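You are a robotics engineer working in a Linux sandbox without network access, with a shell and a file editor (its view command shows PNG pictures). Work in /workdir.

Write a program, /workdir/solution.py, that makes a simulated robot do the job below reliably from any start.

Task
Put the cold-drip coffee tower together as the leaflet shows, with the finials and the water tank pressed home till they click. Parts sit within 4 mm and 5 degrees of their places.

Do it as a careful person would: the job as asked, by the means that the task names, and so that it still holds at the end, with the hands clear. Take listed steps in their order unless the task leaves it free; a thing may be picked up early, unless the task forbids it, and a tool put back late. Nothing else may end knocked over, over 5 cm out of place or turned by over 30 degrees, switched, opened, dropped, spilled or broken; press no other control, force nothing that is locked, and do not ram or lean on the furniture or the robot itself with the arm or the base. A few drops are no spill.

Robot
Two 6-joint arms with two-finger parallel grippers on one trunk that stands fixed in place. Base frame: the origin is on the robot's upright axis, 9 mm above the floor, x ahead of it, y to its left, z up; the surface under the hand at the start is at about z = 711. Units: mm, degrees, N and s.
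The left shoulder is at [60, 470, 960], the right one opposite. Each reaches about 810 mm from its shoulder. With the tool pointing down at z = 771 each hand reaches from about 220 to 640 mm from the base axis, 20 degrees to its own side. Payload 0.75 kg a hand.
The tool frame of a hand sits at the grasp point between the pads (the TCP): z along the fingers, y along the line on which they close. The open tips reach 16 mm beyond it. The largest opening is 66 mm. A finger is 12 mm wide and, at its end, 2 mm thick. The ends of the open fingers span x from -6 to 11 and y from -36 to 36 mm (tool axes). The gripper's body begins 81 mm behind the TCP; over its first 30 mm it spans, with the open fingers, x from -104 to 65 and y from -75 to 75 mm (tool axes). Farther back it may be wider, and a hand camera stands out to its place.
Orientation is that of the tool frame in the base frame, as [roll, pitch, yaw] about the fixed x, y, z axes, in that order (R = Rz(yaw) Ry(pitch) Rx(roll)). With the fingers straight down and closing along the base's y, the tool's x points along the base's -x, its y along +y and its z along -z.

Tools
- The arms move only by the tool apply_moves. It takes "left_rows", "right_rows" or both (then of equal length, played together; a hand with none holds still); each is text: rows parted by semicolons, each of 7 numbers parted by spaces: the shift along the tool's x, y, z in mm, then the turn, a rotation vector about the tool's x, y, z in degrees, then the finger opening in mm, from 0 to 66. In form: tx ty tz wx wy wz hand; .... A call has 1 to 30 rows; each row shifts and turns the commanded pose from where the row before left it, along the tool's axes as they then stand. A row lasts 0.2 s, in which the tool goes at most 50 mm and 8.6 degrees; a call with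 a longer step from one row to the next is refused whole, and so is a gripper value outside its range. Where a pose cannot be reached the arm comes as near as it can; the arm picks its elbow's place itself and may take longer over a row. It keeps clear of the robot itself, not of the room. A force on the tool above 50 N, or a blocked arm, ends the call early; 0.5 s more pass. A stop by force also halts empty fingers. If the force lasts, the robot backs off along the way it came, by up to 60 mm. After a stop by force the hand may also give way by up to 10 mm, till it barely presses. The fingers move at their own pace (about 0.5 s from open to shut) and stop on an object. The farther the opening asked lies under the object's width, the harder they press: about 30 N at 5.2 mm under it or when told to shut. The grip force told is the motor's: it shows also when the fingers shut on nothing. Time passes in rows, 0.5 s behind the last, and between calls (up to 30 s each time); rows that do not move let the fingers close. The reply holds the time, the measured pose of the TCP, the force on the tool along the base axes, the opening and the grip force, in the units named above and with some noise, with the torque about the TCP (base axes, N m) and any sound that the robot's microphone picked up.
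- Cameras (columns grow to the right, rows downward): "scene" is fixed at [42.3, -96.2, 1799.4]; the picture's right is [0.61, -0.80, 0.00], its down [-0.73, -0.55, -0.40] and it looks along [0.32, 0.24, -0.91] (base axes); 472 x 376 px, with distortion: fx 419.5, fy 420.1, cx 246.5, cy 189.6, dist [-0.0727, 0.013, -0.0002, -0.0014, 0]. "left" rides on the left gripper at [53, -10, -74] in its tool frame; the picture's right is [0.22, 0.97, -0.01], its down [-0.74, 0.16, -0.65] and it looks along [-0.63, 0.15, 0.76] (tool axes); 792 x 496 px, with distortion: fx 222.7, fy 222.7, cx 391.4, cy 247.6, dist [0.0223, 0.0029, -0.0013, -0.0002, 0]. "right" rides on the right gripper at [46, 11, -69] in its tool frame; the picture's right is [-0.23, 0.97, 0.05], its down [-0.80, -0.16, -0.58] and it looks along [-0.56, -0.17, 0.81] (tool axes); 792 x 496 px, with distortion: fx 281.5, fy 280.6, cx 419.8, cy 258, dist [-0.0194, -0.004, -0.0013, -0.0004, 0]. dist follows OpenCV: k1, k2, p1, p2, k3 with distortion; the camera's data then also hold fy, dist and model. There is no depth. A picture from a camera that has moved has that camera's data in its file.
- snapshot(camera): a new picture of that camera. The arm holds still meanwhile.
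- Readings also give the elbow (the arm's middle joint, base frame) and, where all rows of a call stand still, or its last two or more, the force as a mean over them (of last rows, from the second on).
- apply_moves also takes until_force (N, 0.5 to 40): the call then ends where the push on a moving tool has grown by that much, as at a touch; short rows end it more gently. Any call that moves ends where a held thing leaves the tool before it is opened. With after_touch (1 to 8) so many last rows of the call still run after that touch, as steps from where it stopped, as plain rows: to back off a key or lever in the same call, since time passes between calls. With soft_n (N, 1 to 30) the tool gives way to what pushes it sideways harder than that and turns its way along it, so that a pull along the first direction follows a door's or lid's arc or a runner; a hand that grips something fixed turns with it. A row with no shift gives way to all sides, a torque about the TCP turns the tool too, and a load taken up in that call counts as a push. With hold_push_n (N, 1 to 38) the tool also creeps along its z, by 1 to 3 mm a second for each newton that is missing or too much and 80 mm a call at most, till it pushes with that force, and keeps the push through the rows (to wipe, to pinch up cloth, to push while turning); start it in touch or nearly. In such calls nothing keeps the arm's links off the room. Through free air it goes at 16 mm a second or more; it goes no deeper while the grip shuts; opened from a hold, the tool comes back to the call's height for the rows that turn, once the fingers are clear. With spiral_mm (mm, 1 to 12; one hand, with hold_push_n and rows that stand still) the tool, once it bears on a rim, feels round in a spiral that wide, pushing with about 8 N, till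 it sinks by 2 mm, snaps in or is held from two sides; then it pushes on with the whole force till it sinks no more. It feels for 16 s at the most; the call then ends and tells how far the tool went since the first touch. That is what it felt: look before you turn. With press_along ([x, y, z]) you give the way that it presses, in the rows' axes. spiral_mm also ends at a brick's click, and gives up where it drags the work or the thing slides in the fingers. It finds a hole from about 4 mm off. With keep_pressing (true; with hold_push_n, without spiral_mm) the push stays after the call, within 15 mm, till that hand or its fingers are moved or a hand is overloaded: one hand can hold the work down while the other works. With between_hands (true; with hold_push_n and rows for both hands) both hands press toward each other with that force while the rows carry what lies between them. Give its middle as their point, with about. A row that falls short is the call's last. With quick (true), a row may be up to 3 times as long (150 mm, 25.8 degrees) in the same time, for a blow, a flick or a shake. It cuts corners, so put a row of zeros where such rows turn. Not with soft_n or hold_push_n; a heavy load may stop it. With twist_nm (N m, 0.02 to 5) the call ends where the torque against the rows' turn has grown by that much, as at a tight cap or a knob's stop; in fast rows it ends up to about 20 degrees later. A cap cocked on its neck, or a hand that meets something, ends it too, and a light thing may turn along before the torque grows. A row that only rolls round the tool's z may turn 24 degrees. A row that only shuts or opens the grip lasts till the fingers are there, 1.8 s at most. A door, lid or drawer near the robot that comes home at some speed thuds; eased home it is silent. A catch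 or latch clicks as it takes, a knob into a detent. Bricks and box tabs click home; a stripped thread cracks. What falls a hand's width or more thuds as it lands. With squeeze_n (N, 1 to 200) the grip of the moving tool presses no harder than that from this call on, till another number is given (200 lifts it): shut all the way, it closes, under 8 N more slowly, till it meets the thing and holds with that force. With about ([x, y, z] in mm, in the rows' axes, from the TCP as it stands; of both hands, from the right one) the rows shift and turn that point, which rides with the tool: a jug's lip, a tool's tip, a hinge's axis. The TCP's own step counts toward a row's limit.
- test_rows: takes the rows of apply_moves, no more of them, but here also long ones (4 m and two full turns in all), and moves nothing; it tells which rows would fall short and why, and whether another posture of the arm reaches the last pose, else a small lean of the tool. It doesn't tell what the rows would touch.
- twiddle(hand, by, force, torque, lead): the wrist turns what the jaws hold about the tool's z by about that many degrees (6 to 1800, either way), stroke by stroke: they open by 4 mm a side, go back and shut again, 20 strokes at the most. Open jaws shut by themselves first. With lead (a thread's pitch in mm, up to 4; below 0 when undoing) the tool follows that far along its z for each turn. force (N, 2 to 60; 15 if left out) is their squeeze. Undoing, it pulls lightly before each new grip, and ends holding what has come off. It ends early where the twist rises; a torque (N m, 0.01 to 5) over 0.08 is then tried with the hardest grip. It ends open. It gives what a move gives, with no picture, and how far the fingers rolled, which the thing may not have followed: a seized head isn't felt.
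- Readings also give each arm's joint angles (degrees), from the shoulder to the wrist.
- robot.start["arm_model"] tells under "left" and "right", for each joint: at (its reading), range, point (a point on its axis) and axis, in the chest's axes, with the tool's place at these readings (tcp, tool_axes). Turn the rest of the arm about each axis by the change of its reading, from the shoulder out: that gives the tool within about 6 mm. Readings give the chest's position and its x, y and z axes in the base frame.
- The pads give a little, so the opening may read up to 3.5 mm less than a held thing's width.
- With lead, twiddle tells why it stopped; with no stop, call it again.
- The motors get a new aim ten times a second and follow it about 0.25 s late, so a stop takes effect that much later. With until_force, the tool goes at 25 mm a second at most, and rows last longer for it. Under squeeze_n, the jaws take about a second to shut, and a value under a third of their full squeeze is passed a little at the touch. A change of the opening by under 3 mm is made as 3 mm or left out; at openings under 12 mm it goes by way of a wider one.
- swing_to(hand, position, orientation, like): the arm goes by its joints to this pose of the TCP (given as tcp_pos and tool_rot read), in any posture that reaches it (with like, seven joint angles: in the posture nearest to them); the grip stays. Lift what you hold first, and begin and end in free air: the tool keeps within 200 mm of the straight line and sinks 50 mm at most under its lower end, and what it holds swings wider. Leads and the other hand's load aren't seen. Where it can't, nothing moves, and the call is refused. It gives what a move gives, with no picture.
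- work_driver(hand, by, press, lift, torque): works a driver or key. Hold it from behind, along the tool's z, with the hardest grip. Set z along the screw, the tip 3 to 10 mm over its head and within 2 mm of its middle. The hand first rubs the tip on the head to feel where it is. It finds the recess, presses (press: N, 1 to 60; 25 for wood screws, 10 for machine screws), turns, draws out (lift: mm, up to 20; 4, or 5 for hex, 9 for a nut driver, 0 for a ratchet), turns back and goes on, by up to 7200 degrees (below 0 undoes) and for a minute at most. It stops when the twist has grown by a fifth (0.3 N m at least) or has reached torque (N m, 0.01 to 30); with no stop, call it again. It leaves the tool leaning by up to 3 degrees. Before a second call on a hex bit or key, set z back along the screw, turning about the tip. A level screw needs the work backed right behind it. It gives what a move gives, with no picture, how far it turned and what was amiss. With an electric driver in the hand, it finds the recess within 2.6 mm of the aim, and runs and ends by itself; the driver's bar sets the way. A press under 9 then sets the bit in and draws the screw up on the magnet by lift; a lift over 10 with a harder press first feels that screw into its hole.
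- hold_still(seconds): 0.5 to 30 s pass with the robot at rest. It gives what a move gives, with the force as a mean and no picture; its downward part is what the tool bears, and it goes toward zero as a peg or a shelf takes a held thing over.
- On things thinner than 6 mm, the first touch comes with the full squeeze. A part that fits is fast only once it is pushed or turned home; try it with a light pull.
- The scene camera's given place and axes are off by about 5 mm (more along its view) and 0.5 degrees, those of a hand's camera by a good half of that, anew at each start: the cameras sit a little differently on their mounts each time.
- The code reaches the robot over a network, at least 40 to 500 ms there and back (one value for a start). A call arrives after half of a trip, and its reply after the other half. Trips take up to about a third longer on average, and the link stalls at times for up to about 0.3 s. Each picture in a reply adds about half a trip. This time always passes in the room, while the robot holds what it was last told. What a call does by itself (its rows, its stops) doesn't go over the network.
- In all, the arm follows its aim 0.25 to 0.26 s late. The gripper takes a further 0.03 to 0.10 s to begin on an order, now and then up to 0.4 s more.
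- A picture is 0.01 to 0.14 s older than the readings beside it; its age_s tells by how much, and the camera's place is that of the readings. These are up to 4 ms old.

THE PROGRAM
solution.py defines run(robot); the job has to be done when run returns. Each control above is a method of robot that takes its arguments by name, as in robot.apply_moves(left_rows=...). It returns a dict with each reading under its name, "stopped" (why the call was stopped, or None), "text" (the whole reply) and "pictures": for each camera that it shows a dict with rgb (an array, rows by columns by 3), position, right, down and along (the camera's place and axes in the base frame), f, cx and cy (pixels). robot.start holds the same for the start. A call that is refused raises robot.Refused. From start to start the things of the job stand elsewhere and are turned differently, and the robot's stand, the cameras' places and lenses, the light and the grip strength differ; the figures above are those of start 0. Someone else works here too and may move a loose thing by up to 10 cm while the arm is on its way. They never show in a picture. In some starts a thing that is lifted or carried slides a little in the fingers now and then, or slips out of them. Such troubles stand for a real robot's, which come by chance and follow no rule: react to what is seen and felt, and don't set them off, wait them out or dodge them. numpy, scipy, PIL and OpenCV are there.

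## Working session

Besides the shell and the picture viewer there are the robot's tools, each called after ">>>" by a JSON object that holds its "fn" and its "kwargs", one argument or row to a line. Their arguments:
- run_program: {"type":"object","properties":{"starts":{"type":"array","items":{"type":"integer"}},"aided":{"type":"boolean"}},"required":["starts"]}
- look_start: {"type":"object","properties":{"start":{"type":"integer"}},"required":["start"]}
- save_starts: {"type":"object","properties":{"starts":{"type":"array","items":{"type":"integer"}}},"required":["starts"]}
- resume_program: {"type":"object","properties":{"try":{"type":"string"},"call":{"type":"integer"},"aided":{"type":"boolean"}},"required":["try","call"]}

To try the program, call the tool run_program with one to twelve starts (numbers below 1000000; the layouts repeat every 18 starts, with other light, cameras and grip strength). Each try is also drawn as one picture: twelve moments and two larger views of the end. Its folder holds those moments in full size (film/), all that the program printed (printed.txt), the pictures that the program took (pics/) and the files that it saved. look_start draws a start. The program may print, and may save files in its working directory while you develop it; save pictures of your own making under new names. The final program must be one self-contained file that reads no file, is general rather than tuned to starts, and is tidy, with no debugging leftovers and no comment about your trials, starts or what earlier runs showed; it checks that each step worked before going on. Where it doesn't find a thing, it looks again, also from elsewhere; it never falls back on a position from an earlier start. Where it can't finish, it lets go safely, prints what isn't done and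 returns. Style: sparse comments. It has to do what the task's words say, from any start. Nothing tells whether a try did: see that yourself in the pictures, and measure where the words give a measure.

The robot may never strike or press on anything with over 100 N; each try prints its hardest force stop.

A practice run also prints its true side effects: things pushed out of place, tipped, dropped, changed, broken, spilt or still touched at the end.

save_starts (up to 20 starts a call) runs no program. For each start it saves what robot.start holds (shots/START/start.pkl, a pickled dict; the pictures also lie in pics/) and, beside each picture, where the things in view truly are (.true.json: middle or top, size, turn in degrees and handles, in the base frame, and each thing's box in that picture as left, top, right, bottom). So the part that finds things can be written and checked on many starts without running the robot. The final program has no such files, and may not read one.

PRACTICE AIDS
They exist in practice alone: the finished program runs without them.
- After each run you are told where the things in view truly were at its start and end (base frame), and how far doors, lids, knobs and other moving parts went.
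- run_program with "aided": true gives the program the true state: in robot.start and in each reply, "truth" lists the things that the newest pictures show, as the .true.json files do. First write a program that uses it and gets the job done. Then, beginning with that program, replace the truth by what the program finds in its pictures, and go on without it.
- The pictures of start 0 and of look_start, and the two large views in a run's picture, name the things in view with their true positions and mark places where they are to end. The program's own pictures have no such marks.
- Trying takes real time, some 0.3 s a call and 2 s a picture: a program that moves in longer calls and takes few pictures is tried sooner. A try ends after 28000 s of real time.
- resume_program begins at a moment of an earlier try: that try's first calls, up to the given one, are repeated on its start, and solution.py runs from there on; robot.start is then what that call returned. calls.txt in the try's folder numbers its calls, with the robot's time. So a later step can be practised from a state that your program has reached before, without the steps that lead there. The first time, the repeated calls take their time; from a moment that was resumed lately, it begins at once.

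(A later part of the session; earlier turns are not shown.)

```bash
cd /workdir; wc -l src/*.py dev/*.py; cat src/a_geom.py src/b_shapes.py
```

```text
  132 src/a_geom.py
  245 src/b_shapes.py
  111 src/c_view.py
   91 src/d_arm.py
  251 src/e_world.py
  161 src/f_find.py
   63 dev/ba0.py
   34 dev/ba1.py
    5 dev/build.py
   25 dev/dims.py
   30 dev/e1.py
    6 dev/h2.py
   43 dev/hough.py
    8 dev/kin.py
   29 dev/kin2.py
   16 dev/kin3.py
   11 dev/kin4.py
   21 dev/lagd.py
   42 dev/lib.py
    7 dev/mkw.py
   13 dev/mont.py
   29 dev/ortho.py
   14 dev/plot.py
   14 dev/rec.py
   33 dev/stiff.py
   12 dev/t.py
   80 dev/x_base.py
 1526 total
import itertools

import cv2
import numpy as np
from scipy.linalg import block_diag
from scipy.ndimage import gaussian_filter, maximum_filter
from scipy.spatial import ConvexHull
from scipy.spatial.transform import Rotation

HANDS = ("left", "right")
SHOULDER = {"left": np.array([60.0, 470.0, 960.0]), "right": np.array([60.0, -470.0, 960.0])}
UPPER_ARM, ELBOW_BEND, FOREARM, HAND_LENGTH = 305.94, np.arctan2(60, 300), 300.0, 199.7
UP = np.array([0.0, 0.0, 1.0])
DEG = np.pi / 180
WIDEST = 66.0
STILL = np.radians([0.025, 0.05, 0.05, 0.15, 0.1, 0.2])
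norm = np.linalg.norm


# ---------------------------------------------------------------- geometry

def frame(rot=None, pos=(0, 0, 0)):
    out = np.eye(4)
    if rot is not None:
        out[:3, :3] = rot
    out[:3, 3] = pos
    return out


def inverse(pose):
    return frame(pose[:3, :3].T, -pose[:3, :3].T @ pose[:3, 3])


def apply(pose, points):
    return np.asarray(points, float) @ pose[:3, :3].T + pose[:3, 3]


def unapply(pose, points):
    return (points - pose[:3, 3]) @ pose[:3, :3]


def turn(vector):
    return cv2.Rodrigues(np.asarray(vector, float))[0]


def turn_of(rot):
    return Rotation.from_matrix(rot).as_rotvec()


def rot_x(angle):
    return turn([angle, 0, 0])


def rot_y(angle):
    return turn([0, angle, 0])


def rot_z(angle):
    return turn([0, 0, angle])


def arccos(value):
    return np.arccos(max(-1.0, min(1.0, value)))


def unit(v):
    return v / (norm(v, axis=-1, keepdims=True) + 1e-12)


def shifted(pose, by):
    return frame(pose[:3, :3], pose[:3, 3] + by)


def nudged(pose, step):
    return frame(turn(step[3:]) @ pose[:3, :3], pose[:3, 3] + step[:3])


def gap(a, b):
    return np.r_[b[:3, 3] - a[:3, 3], turn_of(b[:3, :3] @ a[:3, :3].T)]


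def lever(arm):
    """Maps a small motion about one point to the same motion about that point plus arm."""
    out = np.eye(6)
    out[:3, 3:] = np.cross(arm, np.eye(3))
    return out


def between(a, b, share):
    return nudged(a, gap(a, b) * share)


def tool_rot(heading, tilt, roll=0.0):
    return rot_z(heading) @ rot_y(np.pi - tilt) @ rot_z(roll)


def bearing(v):
    return np.arctan2(v[1], v[0])


def wrap(angle, period=2 * np.pi):
    return (angle + period / 2) % period - period / 2


def chain(side, q):
    """Tool pose, and a point and the axis of each joint."""
    waist = rot_z(q[0])
    elbow = SHOULDER[side] + waist @ rot_y(q[1] + ELBOW_BEND)[:, 2] * UPPER_ARM
    fore = waist @ rot_y(q[1] + q[2]) @ rot_z(q[3])
    wrist = elbow + fore[:, 2] * FOREARM
    rot = fore @ rot_y(q[4]) @ rot_z(q[5])
    points = np.array([SHOULDER[side], SHOULDER[side], elbow, wrist, wrist, wrist])
    axes = np.array([UP, waist[:, 1], waist[:, 1], fore[:, 2], fore[:, 1], rot[:, 2]])
    return frame(rot, wrist + rot[:, 2] * HAND_LENGTH), points, axes


def jacobian(side, q):
    pose, points, axes = chain(side, q)
    return np.vstack([np.cross(axes, pose[:3, 3] - points).T, axes.T])


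def joints(side, pose, near=np.zeros(6)):
    """Joint angles for a tool pose, with the wrist flipped whichever way is nearer."""
    wrist = pose[:3, 3] - pose[:3, 2] * HAND_LENGTH - SHOULDER[side]
    span, lean = norm(wrist), np.arctan2(np.hypot(*wrist[:2]), wrist[2])
    upper = lean - arccos((UPPER_ARM ** 2 + span ** 2 - FOREARM ** 2) / (2 * UPPER_ARM * span))
    fore = lean + arccos((FOREARM ** 2 + span ** 2 - UPPER_ARM ** 2) / (2 * FOREARM * span))
    m = (rot_z(bearing(wrist)) @ rot_y(fore)).T @ pose[:3, :3]
    q = np.array([bearing(wrist), upper - ELBOW_BEND, fore - upper + ELBOW_BEND,
                  np.arctan2(m[1, 2], m[0, 2]), arccos(m[2, 2]), np.arctan2(m[2, 1], -m[2, 0])])
    flipped = np.r_[q[:3], wrap(q[3] + np.pi), -q[4], wrap(q[5] + np.pi)]
    return min(q, flipped, key=lambda option: np.abs(option - near) @ [0, 0, 0, 3, 2, 1])


# ---------------------------------------------------------------- shapes, at the kit's nominal size

POST_CIRCLE = 62.0
CORNERS = POST_CIRCLE * np.array([[np.cos(a), np.sin(a), 0] for a in np.radians([90, 210, 330])])
SKETCH_POINTS = 48


def circle(radius, z, centre=(0, 0, 0), step=1.5):
    a = np.linspace(0, 2 * np.pi, int(np.clip(2 * np.pi * radius / step, 8, 200)), endpoint=False)
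    out = np.c_[np.cos(a), np.sin(a), 0 * a]
    return centre + out * radius + z * UP, out[:, [1, 0, 2]] * [-1, 1, 0]


def segment(a, b, step=2.0):
    a, b = np.asarray(a, float), np.asarray(b, float)
    n = max(1, int(norm(b - a) / step))
    return a + np.outer((np.arange(n) + 0.5) / n, b - a), np.tile(unit(b - a), (n, 1))


def joined(curves):
    return (np.vstack([c[0] for c in curves]), np.vstack([c[1] for c in curves]),
            np.concatenate([np.full(len(c[0]), i) for i, c in enumerate(curves)]))


def thinned(array, count):
    return array[((np.arange(count) + 0.5) * len(array) / count).astype(int)]


class Turned:
    """A solid of revolution. Its profile runs (radius, z, shows as an edge) from the foot to the top."""

    def __init__(self, profile, clear=False, holes=None):
        self.profile = np.array(profile, float)
        self.clear, self.rough = clear, 0.3 if clear else 0.15
        self.radius, self.height = self.profile[:, :2].max(0)
        self.middle, self.extent = UP * self.height / 2, np.hypot(self.radius, self.height / 2)
        self.curves = [circle(r, z) for r, z, shows in self.profile if shows]
        self.curves += [circle(*holes, corner) for corner in CORNERS if holes]
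        sides = list(zip(self.profile[:-1, :2], self.profile[1:, :2]))
        self.walls = [(p, q) for p, q in sides if q[1] - p[1] > 1.5]
        rings = np.vstack([np.linspace(p, q, int(norm(q - p) / 7) + 1, endpoint=False) for p, q in sides])
        self.cloud = np.vstack([circle(r, z, step=6)[0] for r, z in rings if r > 0])
        self.sketches = None

    def edges(self, eye):
        curves = list(self.curves)
        for (r0, z0), (r1, z1) in self.walls:
            cosine = (r0 + (r1 - r0) * (eye[2] - z0) / (z1 - z0)) / (np.hypot(*eye[:2]) + 1e-6)
            for sign in (-1, 1):
                if abs(cosine) < 0.97:
                    out = rot_z(bearing(eye) + sign * np.arccos(cosine))[:, 0]
                    curves.append(segment(out * r0 + z0 * UP, out * r1 + z1 * UP, 1.5))
                else:
                    curves.append((np.zeros((0, 3)),) * 2)
        return joined(curves)

    def sketch(self, rots, places, eye, every):
        """A few visible edge points and tangents for each of many poses."""
        if self.sketches is None:
            self.sketches = np.array([self.seen_from(self.middle + 350 * rot_y(a)[:, 2])
                                      for a in np.radians(np.arange(4, 184, 8))])
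        axis = rots[:, :, 2]
        toward = unit(eye - places - axis * self.height / 2)
        cosine = (toward * axis).sum(1)
        front = unit(toward - axis * cosine[:, None])
        chosen = self.sketches[:, :, ::every][(np.arccos(cosine) / (8 * DEG)).astype(int)]
        return (chosen @ np.stack([front, np.cross(axis, front), axis], 1)[:, None]).transpose(1, 0, 2, 3)

    def rests(self):
        """Ways to rest on the table, upright first: (lean, height of the middle, turn after which it looks alike)."""
        outline = np.vstack([self.profile[:, :2] * [sign, 1] for sign in (1, -1)]) - [0, self.height / 2]
        hull, out = ConvexHull(outline), [(0, self.height / 2, 0)]
        for ends, (nr, nz, offset) in zip(outline[hull.simplices], hull.equations):
            a, b = sorted(ends @ [nz, -nr])
            if nr > -1e-6 and nz > -0.99 and b - a > 10 and a < 4 and b > -4:
                out.append((arccos(-nz), -offset, 2 * np.pi * (nr > 0.1)))
        return out

    def seen_from(self, eye):
        points, tangents, _ = self.edges(eye)
        keep = thinned(np.flatnonzero(~self.hides(points, eye)), SKETCH_POINTS)
        return points[keep], tangents[keep]

    def hides(self, points, eye):
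        (r0, z0), (dr, dz) = self.profile[:-1, :2].T, np.diff(self.profile[:, :2], axis=0).T
        d = unit(eye - points)
        pz, vz = points[:, 2:], d[:, 2:] + 1e-9
        aa, ab, bb = ((u[:, :2] * v[:, :2]).sum(1)[:, None] for u, v in ((d, d), (d, points), (points, points)))
        flat = dz == 0
        t = (z0[flat] - pz) / vz
        along = (np.sqrt(np.abs(aa * t * t + 2 * ab * t + bb)) - r0[flat]) / dr[flat]
        hit = ((t > 1.5) & (along > 0) & (along < 1)).any(1)
        r0, z0, dr, dz = r0[~flat], z0[~flat], dr[~flat], dz[~flat]
        m, n = dr / dz * vz, r0 - 0.03 * np.sign(dz) + dr / dz * (pz - z0)
        a, b, c = aa - m * m + 1e-12, ab - m * n, bb - n * n
        disc = b * b - a * c
        for sign in (-1, 1):
            t = (sign * np.sqrt(np.abs(disc)) - b) / a
            along = (pz + t * vz - z0) / dz
            hit |= ((disc > 0) & (t > 0.8) & (along > 0) & (along < 1)).any(1)
        return hit

    def distance(self, points):
        """Roughly how far points lie outside the solid, its hollows filled."""
        r, z = norm(points[:, :2], axis=1), points[:, 2]
        return np.min([np.maximum(r - np.interp(z, (p[1], q[1]), (p[0], q[0])), np.maximum(p[1] - z, z - q[1]))
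                       for p, q in self.walls], 0)


class Slab:
    """A convex polygon with a thickness, its corners rounded, with holes given as (radius, centre)."""

    clear = False

    def __init__(self, corners, height, rounding=0.0, bore=0.0, holes=(), rough=0.15):
        self.corners = np.pad(np.array(corners, float)[:, :2], ((0, 0), (0, 1)))
        self.height, self.rounding, self.bore, self.rough = height, rounding, bore, rough
        self.radius = norm(self.corners, axis=1).max() + rounding
        self.middle, self.extent = UP * height / 2, np.hypot(self.radius, height / 2)
        self.sides = np.roll(self.corners, -1, 0) - self.corners
        self.outward = unit(np.cross(self.sides, UP))
        top = self.rim(height) + [circle(r, height, centre) for r, centre in holes]
        self.curves = top + self.rim(0) + [segment(c, c + height * UP) for c in self.corners if not rounding]
        self.top = [thinned(a, SKETCH_POINTS) for a in joined(top)[:2]]
        span = np.arange(-self.radius, self.radius, max(8, self.radius / 16))
        face = np.array([(x, y, height) for x in span for y in span])
        self.cloud = np.vstack([joined(self.curves)[0][::3], face[self.outside(face) < 0]])

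    def rim(self, z):
        curves = [circle(self.bore, z)] if self.bore else []
        for corner, side, before, out in zip(self.corners, self.sides, np.roll(self.sides, 1, 0), self.outward):
            start = corner + out * self.rounding + z * UP
            curves.append(segment(start, start + side))
            if self.rounding:
                points, tangents = circle(self.rounding, z, corner)
                keep = ((points - corner) @ side < 0) & ((points - corner) @ before > 0)
                curves.append((points[keep], tangents[keep]))
        return curves

    def edges(self, eye):
        return joined(self.curves)

    def sketch(self, rots, places, eye, every):
        return [a[::every] @ rots.transpose(0, 2, 1) for a in self.top]

    def rests(self):
        return [(0, self.height / 2, 2 * np.pi / 3 if len(self.corners) == 3 else np.pi)]

    def outside(self, points):
        p = (points[..., None, :] - self.corners)[..., :2]
        along = np.clip((p * self.sides[:, :2]).sum(-1) / (self.sides ** 2).sum(1), 0, 1)
        d = norm(p - along[..., None] * self.sides[:, :2], axis=-1).min(-1)
        d = np.where((p * self.outward[:, :2]).sum(-1).max(-1) < 0, -d, d) - self.rounding
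        return np.maximum(d, self.bore - norm(points[..., :2], axis=-1)) if self.bore else d

    def hides(self, points, eye):
        d = unit(eye - points)
        t = (np.linspace(0, self.height, 4) - points[:, 2:]) / (d[:, 2:] + 1e-9)
        return ((t > 1.5) & (self.outside(points[:, None] + t[..., None] * d[:, None]) < 0)).any(1)

    def distance(self, points):
        return np.maximum(self.outside(points), np.abs(points[:, 2] - self.height / 2) - self.height / 2)


def board(length, width, height, rough=0.6, holes=()):
    return Slab(np.array([(1, 1), (-1, 1), (-1, -1), (1, -1)]) * [length / 2, width / 2], height, holes=holes, rough=rough)


def shelf(bore):
    return Slab(CORNERS, 10, 15, bore, [(4.6, corner) for corner in CORNERS])


SHAPES = {
    "base": Turned([(0, 0, 0), (82, 0, 1), (82, 22, 1), (34.4, 22, 0), (34.4, 25, 1), (31.5, 25, 1), (31.5, 22, 0),
                    (0, 22, 0)], holes=(5.9, 22)),
    "coaster": Turned([(0, 0, 0), (30, 0, 1), (30, 12, 1), (0, 12, 0)]),
    "beaker": Turned([(0, 0, 0), (28, 0, 1), (28, 72, 1), (25.5, 72, 1), (25.5, 3, 1), (0, 3, 0)], clear=True),
    "long post": Turned([(0, 0, 0), (5, 0, 1), (5, 16, 0), (10, 16, 1), (10, 120, 1), (4, 120, 1), (4, 149.5, 0),
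                         (1.5, 153, 1), (0, 153, 0)]),
    "filter shelf": shelf(21.5),
    "cup": Turned([(0, 0, 0), (19.5, 0, 1), (19.5, 14, 0), (27, 14, 1), (27, 66, 1), (24, 66, 1), (24, 17, 0),
                   (0, 17, 0)], clear=True),
    "sieve": Turned([(0, 0, 0), (22.4, 0, 0), (22.4, 2, 1), (3, 2, 0), (3, 31.5, 0), (6.5, 31.5, 1), (6.5, 41.5, 1),
                     (5, 43.5, 1), (0, 43.5, 0)]),
    "spreader": Turned([(0, 0, 0), (30, 0, 1), (30, 16.8, 1), (27.5, 16.8, 1), (27.5, 9, 0), (0, 9, 0)]),
    "short post": Turned([(0, 0, 0), (10, 0, 1), (10, 87.5, 1), (4, 87.5, 1), (4, 106.5, 0), (1.5, 110, 1), (0, 110, 0)]),
    "valve shelf": shelf(12.3),
    "finial": Turned([(0, 0, 0), (9, 0, 1), (9, 15, 0), (7.5, 17.5, 1), (0, 18, 0)]),
    "valve": Turned([(0, 0, 0), (2, 0, 1), (4, 7, 0), (4, 16, 0), (11.3, 17, 1), (11.3, 26, 0), (16.7, 26, 1),
                     (17, 35.6, 1), (17, 41.5, 1), (16.7, 48, 1), (9.6, 48, 1), (9, 34, 0), (0, 34, 0)]),
    "tank": Turned([(0, 0, 0), (8, 0, 1), (8, 14, 0), (27, 30, 0), (27, 95, 1), (24.5, 95, 1), (24.5, 30, 0),
                    (0, 14, 0)], clear=True),
    "lid": Turned([(0, 0, 0), (24, 0, 0), (24, 5, 0), (30, 5, 1), (30, 10, 1), (4.7, 10, 0), (4.7, 16, 0), (8, 16, 1),
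                   (8, 25.3, 1), (5.8, 28, 1), (0, 28, 0)]),
    "long rack": board(160, 40, 24),
    "short rack": board(160, 40, 10),
    "stand": board(120, 50, 34),
    "leaflet": board(300, 425, 2, rough=5),
}


class Convex:
    def __init__(self, corners):
        self.corners = np.array(corners, float)
        self.planes = np.unique(ConvexHull(self.corners).equations.round(3), axis=0)
        self.middle = (self.corners.min(0) + self.corners.max(0)) / 2
        self.extent = norm(self.corners - self.middle, axis=1).max()

    def distance(self, points):
        return (points @ self.planes[:, :3].T + self.planes[:, 3]).max(-1)

    def depth(self, eye, rays, margin):
        rate = rays @ self.planes[:, :3].T + 1e-9
        t = (margin - self.planes[:, :3] @ eye - self.planes[:, 3]) / rate
        enter = np.where(rate < 0, t, 0).max(-1).clip(0)
        return np.where(enter < np.where(rate > 0, t, np.inf).min(-1), enter, 1e4)


def block(x, y, z):
    return Convex(list(itertools.product(x, y, z)))


# The finger on the tool's +y side, with the grip shut.
FINGER = [Convex([(4, 0.5, 17), (-5, -0.3, 15), (4, 2, 17), (-5, 2, 15), (15, 6, -38), (15, 24, -37),
                  (-30, 7, -53), (-24, 24, -37), (-30, 26, -53)]),
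          Convex([(x, y, z) for y in (7, 27) for x, z in
                  ((15, -39), (22, -47), (23, -53), (18, -59), (-28, -59), (-30, -53))]),
          block((-23, 15), (8, 27), (-58, -90))]
PALM = [block((-28, 28), (-77, 77), (-111, -80)), block((20, 68), (-32, 32), (-102, -68)),
        block((-128, -20), (-25, 25), (-152, -100)), block((-42, 38), (-40, 40), (-228, -108))]
LINK = block((-28, 28), (-35, 35), (-30, 325))
PLATE = block((-300, 170), (-600, 600), (700, 833))


def hand_solids(tool, opening):
    jaws = [tool @ frame(np.diag([1, sign, 1]), [0, sign * opening / 2, 0]) for sign in (1, -1)]
    return [(solid, jaw) for jaw in jaws for solid in FINGER] + [(solid, tool) for solid in PALM]


def link_solids(side, q):
    _, points, _ = chain(side, q)
    return [(LINK, frame(rot_z(q[0]) @ rot_y(q[1] + bend), start)) for start, bend in
            ((points[1], ELBOW_BEND), (points[2], q[2]))]
```

```bash
cd /workdir; cat src/c_view.py src/d_arm.py
```

```text
# ---------------------------------------------------------------- pictures

TONES = np.array([[0.58, 0.58, 0.58], [1.0, -1.0, 0], [0.58, 0.58, -1.16]], np.float32)


def camera_pose(picture):
    u, _, v = np.linalg.svd(np.array([picture["right"], picture["down"], picture["along"]]).T)
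    return frame(u @ v, picture["position"])


def sample(image, uv, method=cv2.INTER_LINEAR):
    flat = uv.reshape(-1, 2).astype(np.float32)
    flat = np.vstack([flat, np.zeros((-len(flat) % 1024 or 1024, 2), np.float32)]).reshape(-1, 1024, 2)
    out = cv2.remap(image, flat, None, method, borderMode=cv2.BORDER_REPLICATE).reshape(-1, *image.shape[2:])
    return out[:uv.size // 2].reshape(uv.shape[:-1] + image.shape[2:])


class View:
    """One picture from a hand camera, its lens and its edges."""

    def __init__(self, side, picture, postures):
        self.side, self.postures = side, postures
        self.pose = camera_pose(picture)
        self.slack = np.zeros(6)
        self.rgb = np.ascontiguousarray(picture["rgb"], np.uint8)
        self.size = np.array(self.rgb.shape[1::-1])
        self.focal = np.array([picture["f"], picture.get("fy", picture["f"])])
        self.centre = np.array([picture["cx"], picture["cy"]])
        self.dist = np.array(picture.get("dist", np.zeros(5)), float)
        self.robot_depth = None
        self.claimed = np.zeros(self.rgb.shape[:2], np.uint8)
        self.noise, thin = self.thin_edges()
        self.fields = {0: thin}

    @property
    def eye(self):
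        return self.pose[:3, 3]

    def project(self, points):
        p = unapply(self.pose, points)
        depth = np.maximum(p[..., 2], 1e-3)
        x, y = (p[..., 0] / depth).clip(-2.6, 2.6), (p[..., 1] / depth).clip(-1.8, 1.8)
        k1, k2, p1, p2, k3 = self.dist
        r2 = x * x + y * y
        limited = np.minimum(r2, 1.3 * ((self.size / 2 / self.focal) ** 2).sum())
        k = 1 + limited * (k1 + limited * (k2 + limited * k3)) + 2 * (p1 * y + p2 * x)
        return np.stack([x * k + p2 * r2, y * k + p1 * r2], -1) * self.focal + self.centre

    def rays(self, step):
        grid = np.dstack(np.meshgrid(*(np.arange(0.0, n + step, step) for n in self.size)))
        flat = cv2.undistortPoints(((grid - self.centre) / self.focal).reshape(-1, 1, 2), np.eye(3), self.dist)
        return unit(np.dstack([flat.reshape(grid.shape), np.ones(grid.shape[:2])])) @ self.pose[:3, :3].T

    def shows(self, points, uv):
        inside = ((uv > 4) & (uv < self.size - 5)).all(-1)
        return inside & (norm(points - self.eye, axis=-1) < sample(self.robot_depth, uv / 4, cv2.INTER_NEAREST))

    def unclaimed(self, uv):
        return sample(self.claimed, uv, cv2.INTER_NEAREST) == 0

    def busy(self):
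        """At a quarter of the picture's size, where there are clear edges that nothing has claimed."""
        strong = cv2.inRange(self.fields[0], (78, 78), (178, 178)) == self.claimed
        return cv2.dilate(strong.astype(np.uint8), np.ones((5, 5), np.uint8))[::4, ::4].astype(np.float32)

    def normals(self, points, tangents, uv):
        return unit((self.project(points + 0.1 * tangents) - uv)[..., ::-1] * [1, -1])

    def thin_edges(self):
        """The picture's grain, and its edges as (cos, sin) of twice their normal's angle."""
        image = cv2.GaussianBlur(cv2.transform(16 * np.sqrt(self.rgb + np.float32(12)), TONES), (0, 0), 0.7)
        gx, gy = (cv2.Scharr(image, -1, *d, scale=1 / 32) for d in ((1, 0), (0, 1)))
        xx, yy, xy = (cv2.transform(a * b, np.ones((1, 3))) for a, b in ((gx, gx), (gy, gy), (gx, gy)))
        lit = image[..., 0] >= np.median(image[::4, ::4, 0])
        noise = max(0.6, np.sqrt(np.percentile((xx + yy)[lit][::7], 35)))
        field = cv2.GaussianBlur(np.dstack([xx - yy, 2 * xy]), (0, 0), 0.6) / np.float32(noise ** 2)
        power, angle = cv2.cartToPolar(field[..., 0], field[..., 1])
        grid = np.dstack(np.meshgrid(*(np.arange(n, dtype=np.float32) for n in self.size)))
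        step = np.dstack([np.cos(angle / 2), np.sin(angle / 2)])
        ridge = (power >= sample(power, grid + step)) & (power >= sample(power, grid - step))
        return noise, (128.5 + 127 * field * (ridge / (power + 12))[..., None]).astype(np.uint8)

    def support(self, uv, normals, blur):
        """From -1 to 1: how well edges within about blur pixels agree with these normals."""
        if blur not in self.fields:
            field = cv2.GaussianBlur(self.fields[0] - np.float32(128), (0, 0), blur) * (2.5 * blur)
            size = cv2.magnitude(field[..., 0], field[..., 1]) / 127
            self.fields[blur] = (128.5 + field / np.maximum(1, size)[..., None]).astype(np.uint8)
        field = (sample(self.fields[blur], uv) - np.float32(128)) / 127
        nx, ny = normals[..., 0], normals[..., 1]
        return field[..., 0] * (nx * nx - ny * ny) + field[..., 1] * 2 * nx * ny

    def crossings(self, uv, normals, reach, keep=4):
        """Offsets and strengths of the edges that cross each normal."""
        offsets = np.arange(-reach - 1.25, reach + 1.3, 0.5)
        tangents = normals[:, ::-1] * [1, -1]
        at = (uv[:, None, None] + offsets[:, None, None] * normals[:, None, None]
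              + np.array([-1.8, -0.6, 0.6, 1.8])[:, None] * tangents[:, None, None])
        strip = sample(cv2.GaussianBlur(self.rgb.astype(np.float32), (0, 0), 0.6), at) @ TONES.T
        profile = strip.mean(2)
        across = norm(profile[:, 3:] - profile[:, :-3], axis=2) / 1.5
        along = norm(strip[:, 2:-3, 3] - strip[:, 2:-3, 0], axis=2) / 3.6
        gain = 8 / np.sqrt(profile[:, 2:-3, 0] / 1.74 + 12) / self.noise
        a, b, c = across[:, :-2], across[:, 1:-1], across[:, 2:]
        strength = b * gain
        strength *= (b > a) & (b >= c) & (strength > 1.6) & (along * gain < 0.35 * strength + 0.7)
        place = offsets[2:-3] + 0.25 + 0.25 * (a - c) / np.minimum(a - 2 * b + c, -1e-6) * (strength > 0)
        best = np.argsort(-np.minimum(strength, 6) / (2 + np.abs(place)), axis=1)[:, :keep]
        return np.take_along_axis(place, best, 1), np.take_along_axis(strength, best, 1)


# ---------------------------------------------------------------- arms

class Arm:
    """Drives one soft arm in joint angles, leading each joint by the lag that its friction causes."""

    def __init__(self, robot, side):
        self.robot, self.side = robot, side
        self.signs = np.array([-1, 1, 1, -1, 1, -1]) if side == "left" else np.ones(6)
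        self.heard = ""
        self.read(robot.start)
        self.aim = self.q.copy()
        self.opening = min(self.width, WIDEST)
        self.mount = inverse(self.pose) @ camera_pose(robot.start["pictures"][side])
        self.learnt = np.zeros((2, 6))

    def read(self, reply):
        side = self.side
        self.pose = frame(Rotation.from_euler("xyz", reply[side + "_tool_rot"], degrees=True).as_matrix(),
                          reply[side + "_tcp_pos"])
        self.q = np.delete(reply[side + "_joint angles"], 2) * self.signs * DEG
        self.q = self.joints_at(self.pose)
        self.width = reply[side + "_grip_width"]
        self.force = np.array(reply[side + "_force"])
        self.stopped = reply.get("stopped")
        self.heard += reply.get("text", "").lower()

    def joints_at(self, pose):
        """The joint readings are coarse; the pose refines them."""
        weight = np.array([1, 1, 1, 60, 60, 60])
        j = jacobian(self.side, self.q) * weight[:, None]
        miss = gap(chain(self.side, self.q)[0], pose) * weight
        return self.q + np.linalg.solve(j.T @ j + 100 * np.eye(6), j.T @ miss)

    def lags(self, q):
        """How far each joint rests from its aim after turning down (row 0) and up (row 1)."""
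        pose, points, _ = chain(self.side, q)
        out = (np.array([points[2], points[3], pose[:3, 3]]) - points[0]) @ rot_z(q[0])[:, 0]
        load = out @ [0.0079, 0.0086, 0.0028]
        return DEG * np.array([[0.13, 0.8 + 0.25 * load, 0.7, 0.1, 0.3, 0.1],
                               [-0.13, -0.2 + 0.06 * load, -0.05, -0.1, 0.0, -0.1]]) + self.learnt

    def lead(self, lag, here, there, still):
        down, up = self.lags(there)
        step = there - here
        return np.where(step > still, up, np.where(step < -still, down, lag))

    def swing(self, q):
        aim = q - self.lead(self.lags(q).mean(0), self.q, q, 0.3 * DEG)
        pose = chain(self.side, aim)[0]
        self.read(self.robot.swing_to(
            hand=self.side, position=pose[:3, 3].tolist(),
            orientation=Rotation.from_matrix(pose[:3, :3]).as_euler("xyz", degrees=True).tolist(),
            like=np.insert(aim * self.signs / DEG, 2, 0).tolist()))
        self.aim = aim

    def play(self, aims, **options):
        for first in range(0, len(aims), 30):
            rows = []
            for aim in aims[first:first + 30]:
                step = inverse(chain(self.side, self.aim)[0]) @ chain(self.side, aim)[0]
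                rows.append(" ".join("%.4f" % v for v in (*step[:3, 3], *turn_of(step[:3, :3]) / DEG, self.opening)))
                self.aim = aim
            self.read(self.robot.apply_moves(**{self.side + "_rows": ";".join(rows)}, **options))
            if self.stopped:
                self.aim = self.q - self.lags(self.q).mean(0)
                return

    def follow(self, path, learn=True):
        """Goes through joint angles, one row each."""
        here, lag, aims = self.q, self.q - self.aim, []
        for i, q in enumerate(path):
            ahead = path[min(i + 1, len(path) - 1)]
            lag = self.lead(lag, here, ahead, STILL)
            here = np.where(np.abs(q - here) > STILL, q, here)
            aims.append(here - lag)
        before = self.q
        last = path[-1] - (path[-3] if len(path) > 2 else before)
        self.play(aims + aims[-1:])
        if learn and not self.stopped:
            for j in np.flatnonzero((np.abs(last) > STILL) & (np.abs(self.q - path[-1]) < DEG)):
                self.learnt[int(last[j] > 0), j] += 0.5 * (self.q - path[-1])[j]
            self.learnt = self.learnt.clip(-0.7 * DEG, 0.7 * DEG)

    def grip(self, opening, **options):
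        self.opening = float(np.clip(opening, 0, WIDEST))
        self.play([self.aim] * 2, **options)

    def rest(self, seconds=0.5):
        self.read(self.robot.hold_still(seconds=seconds))
```

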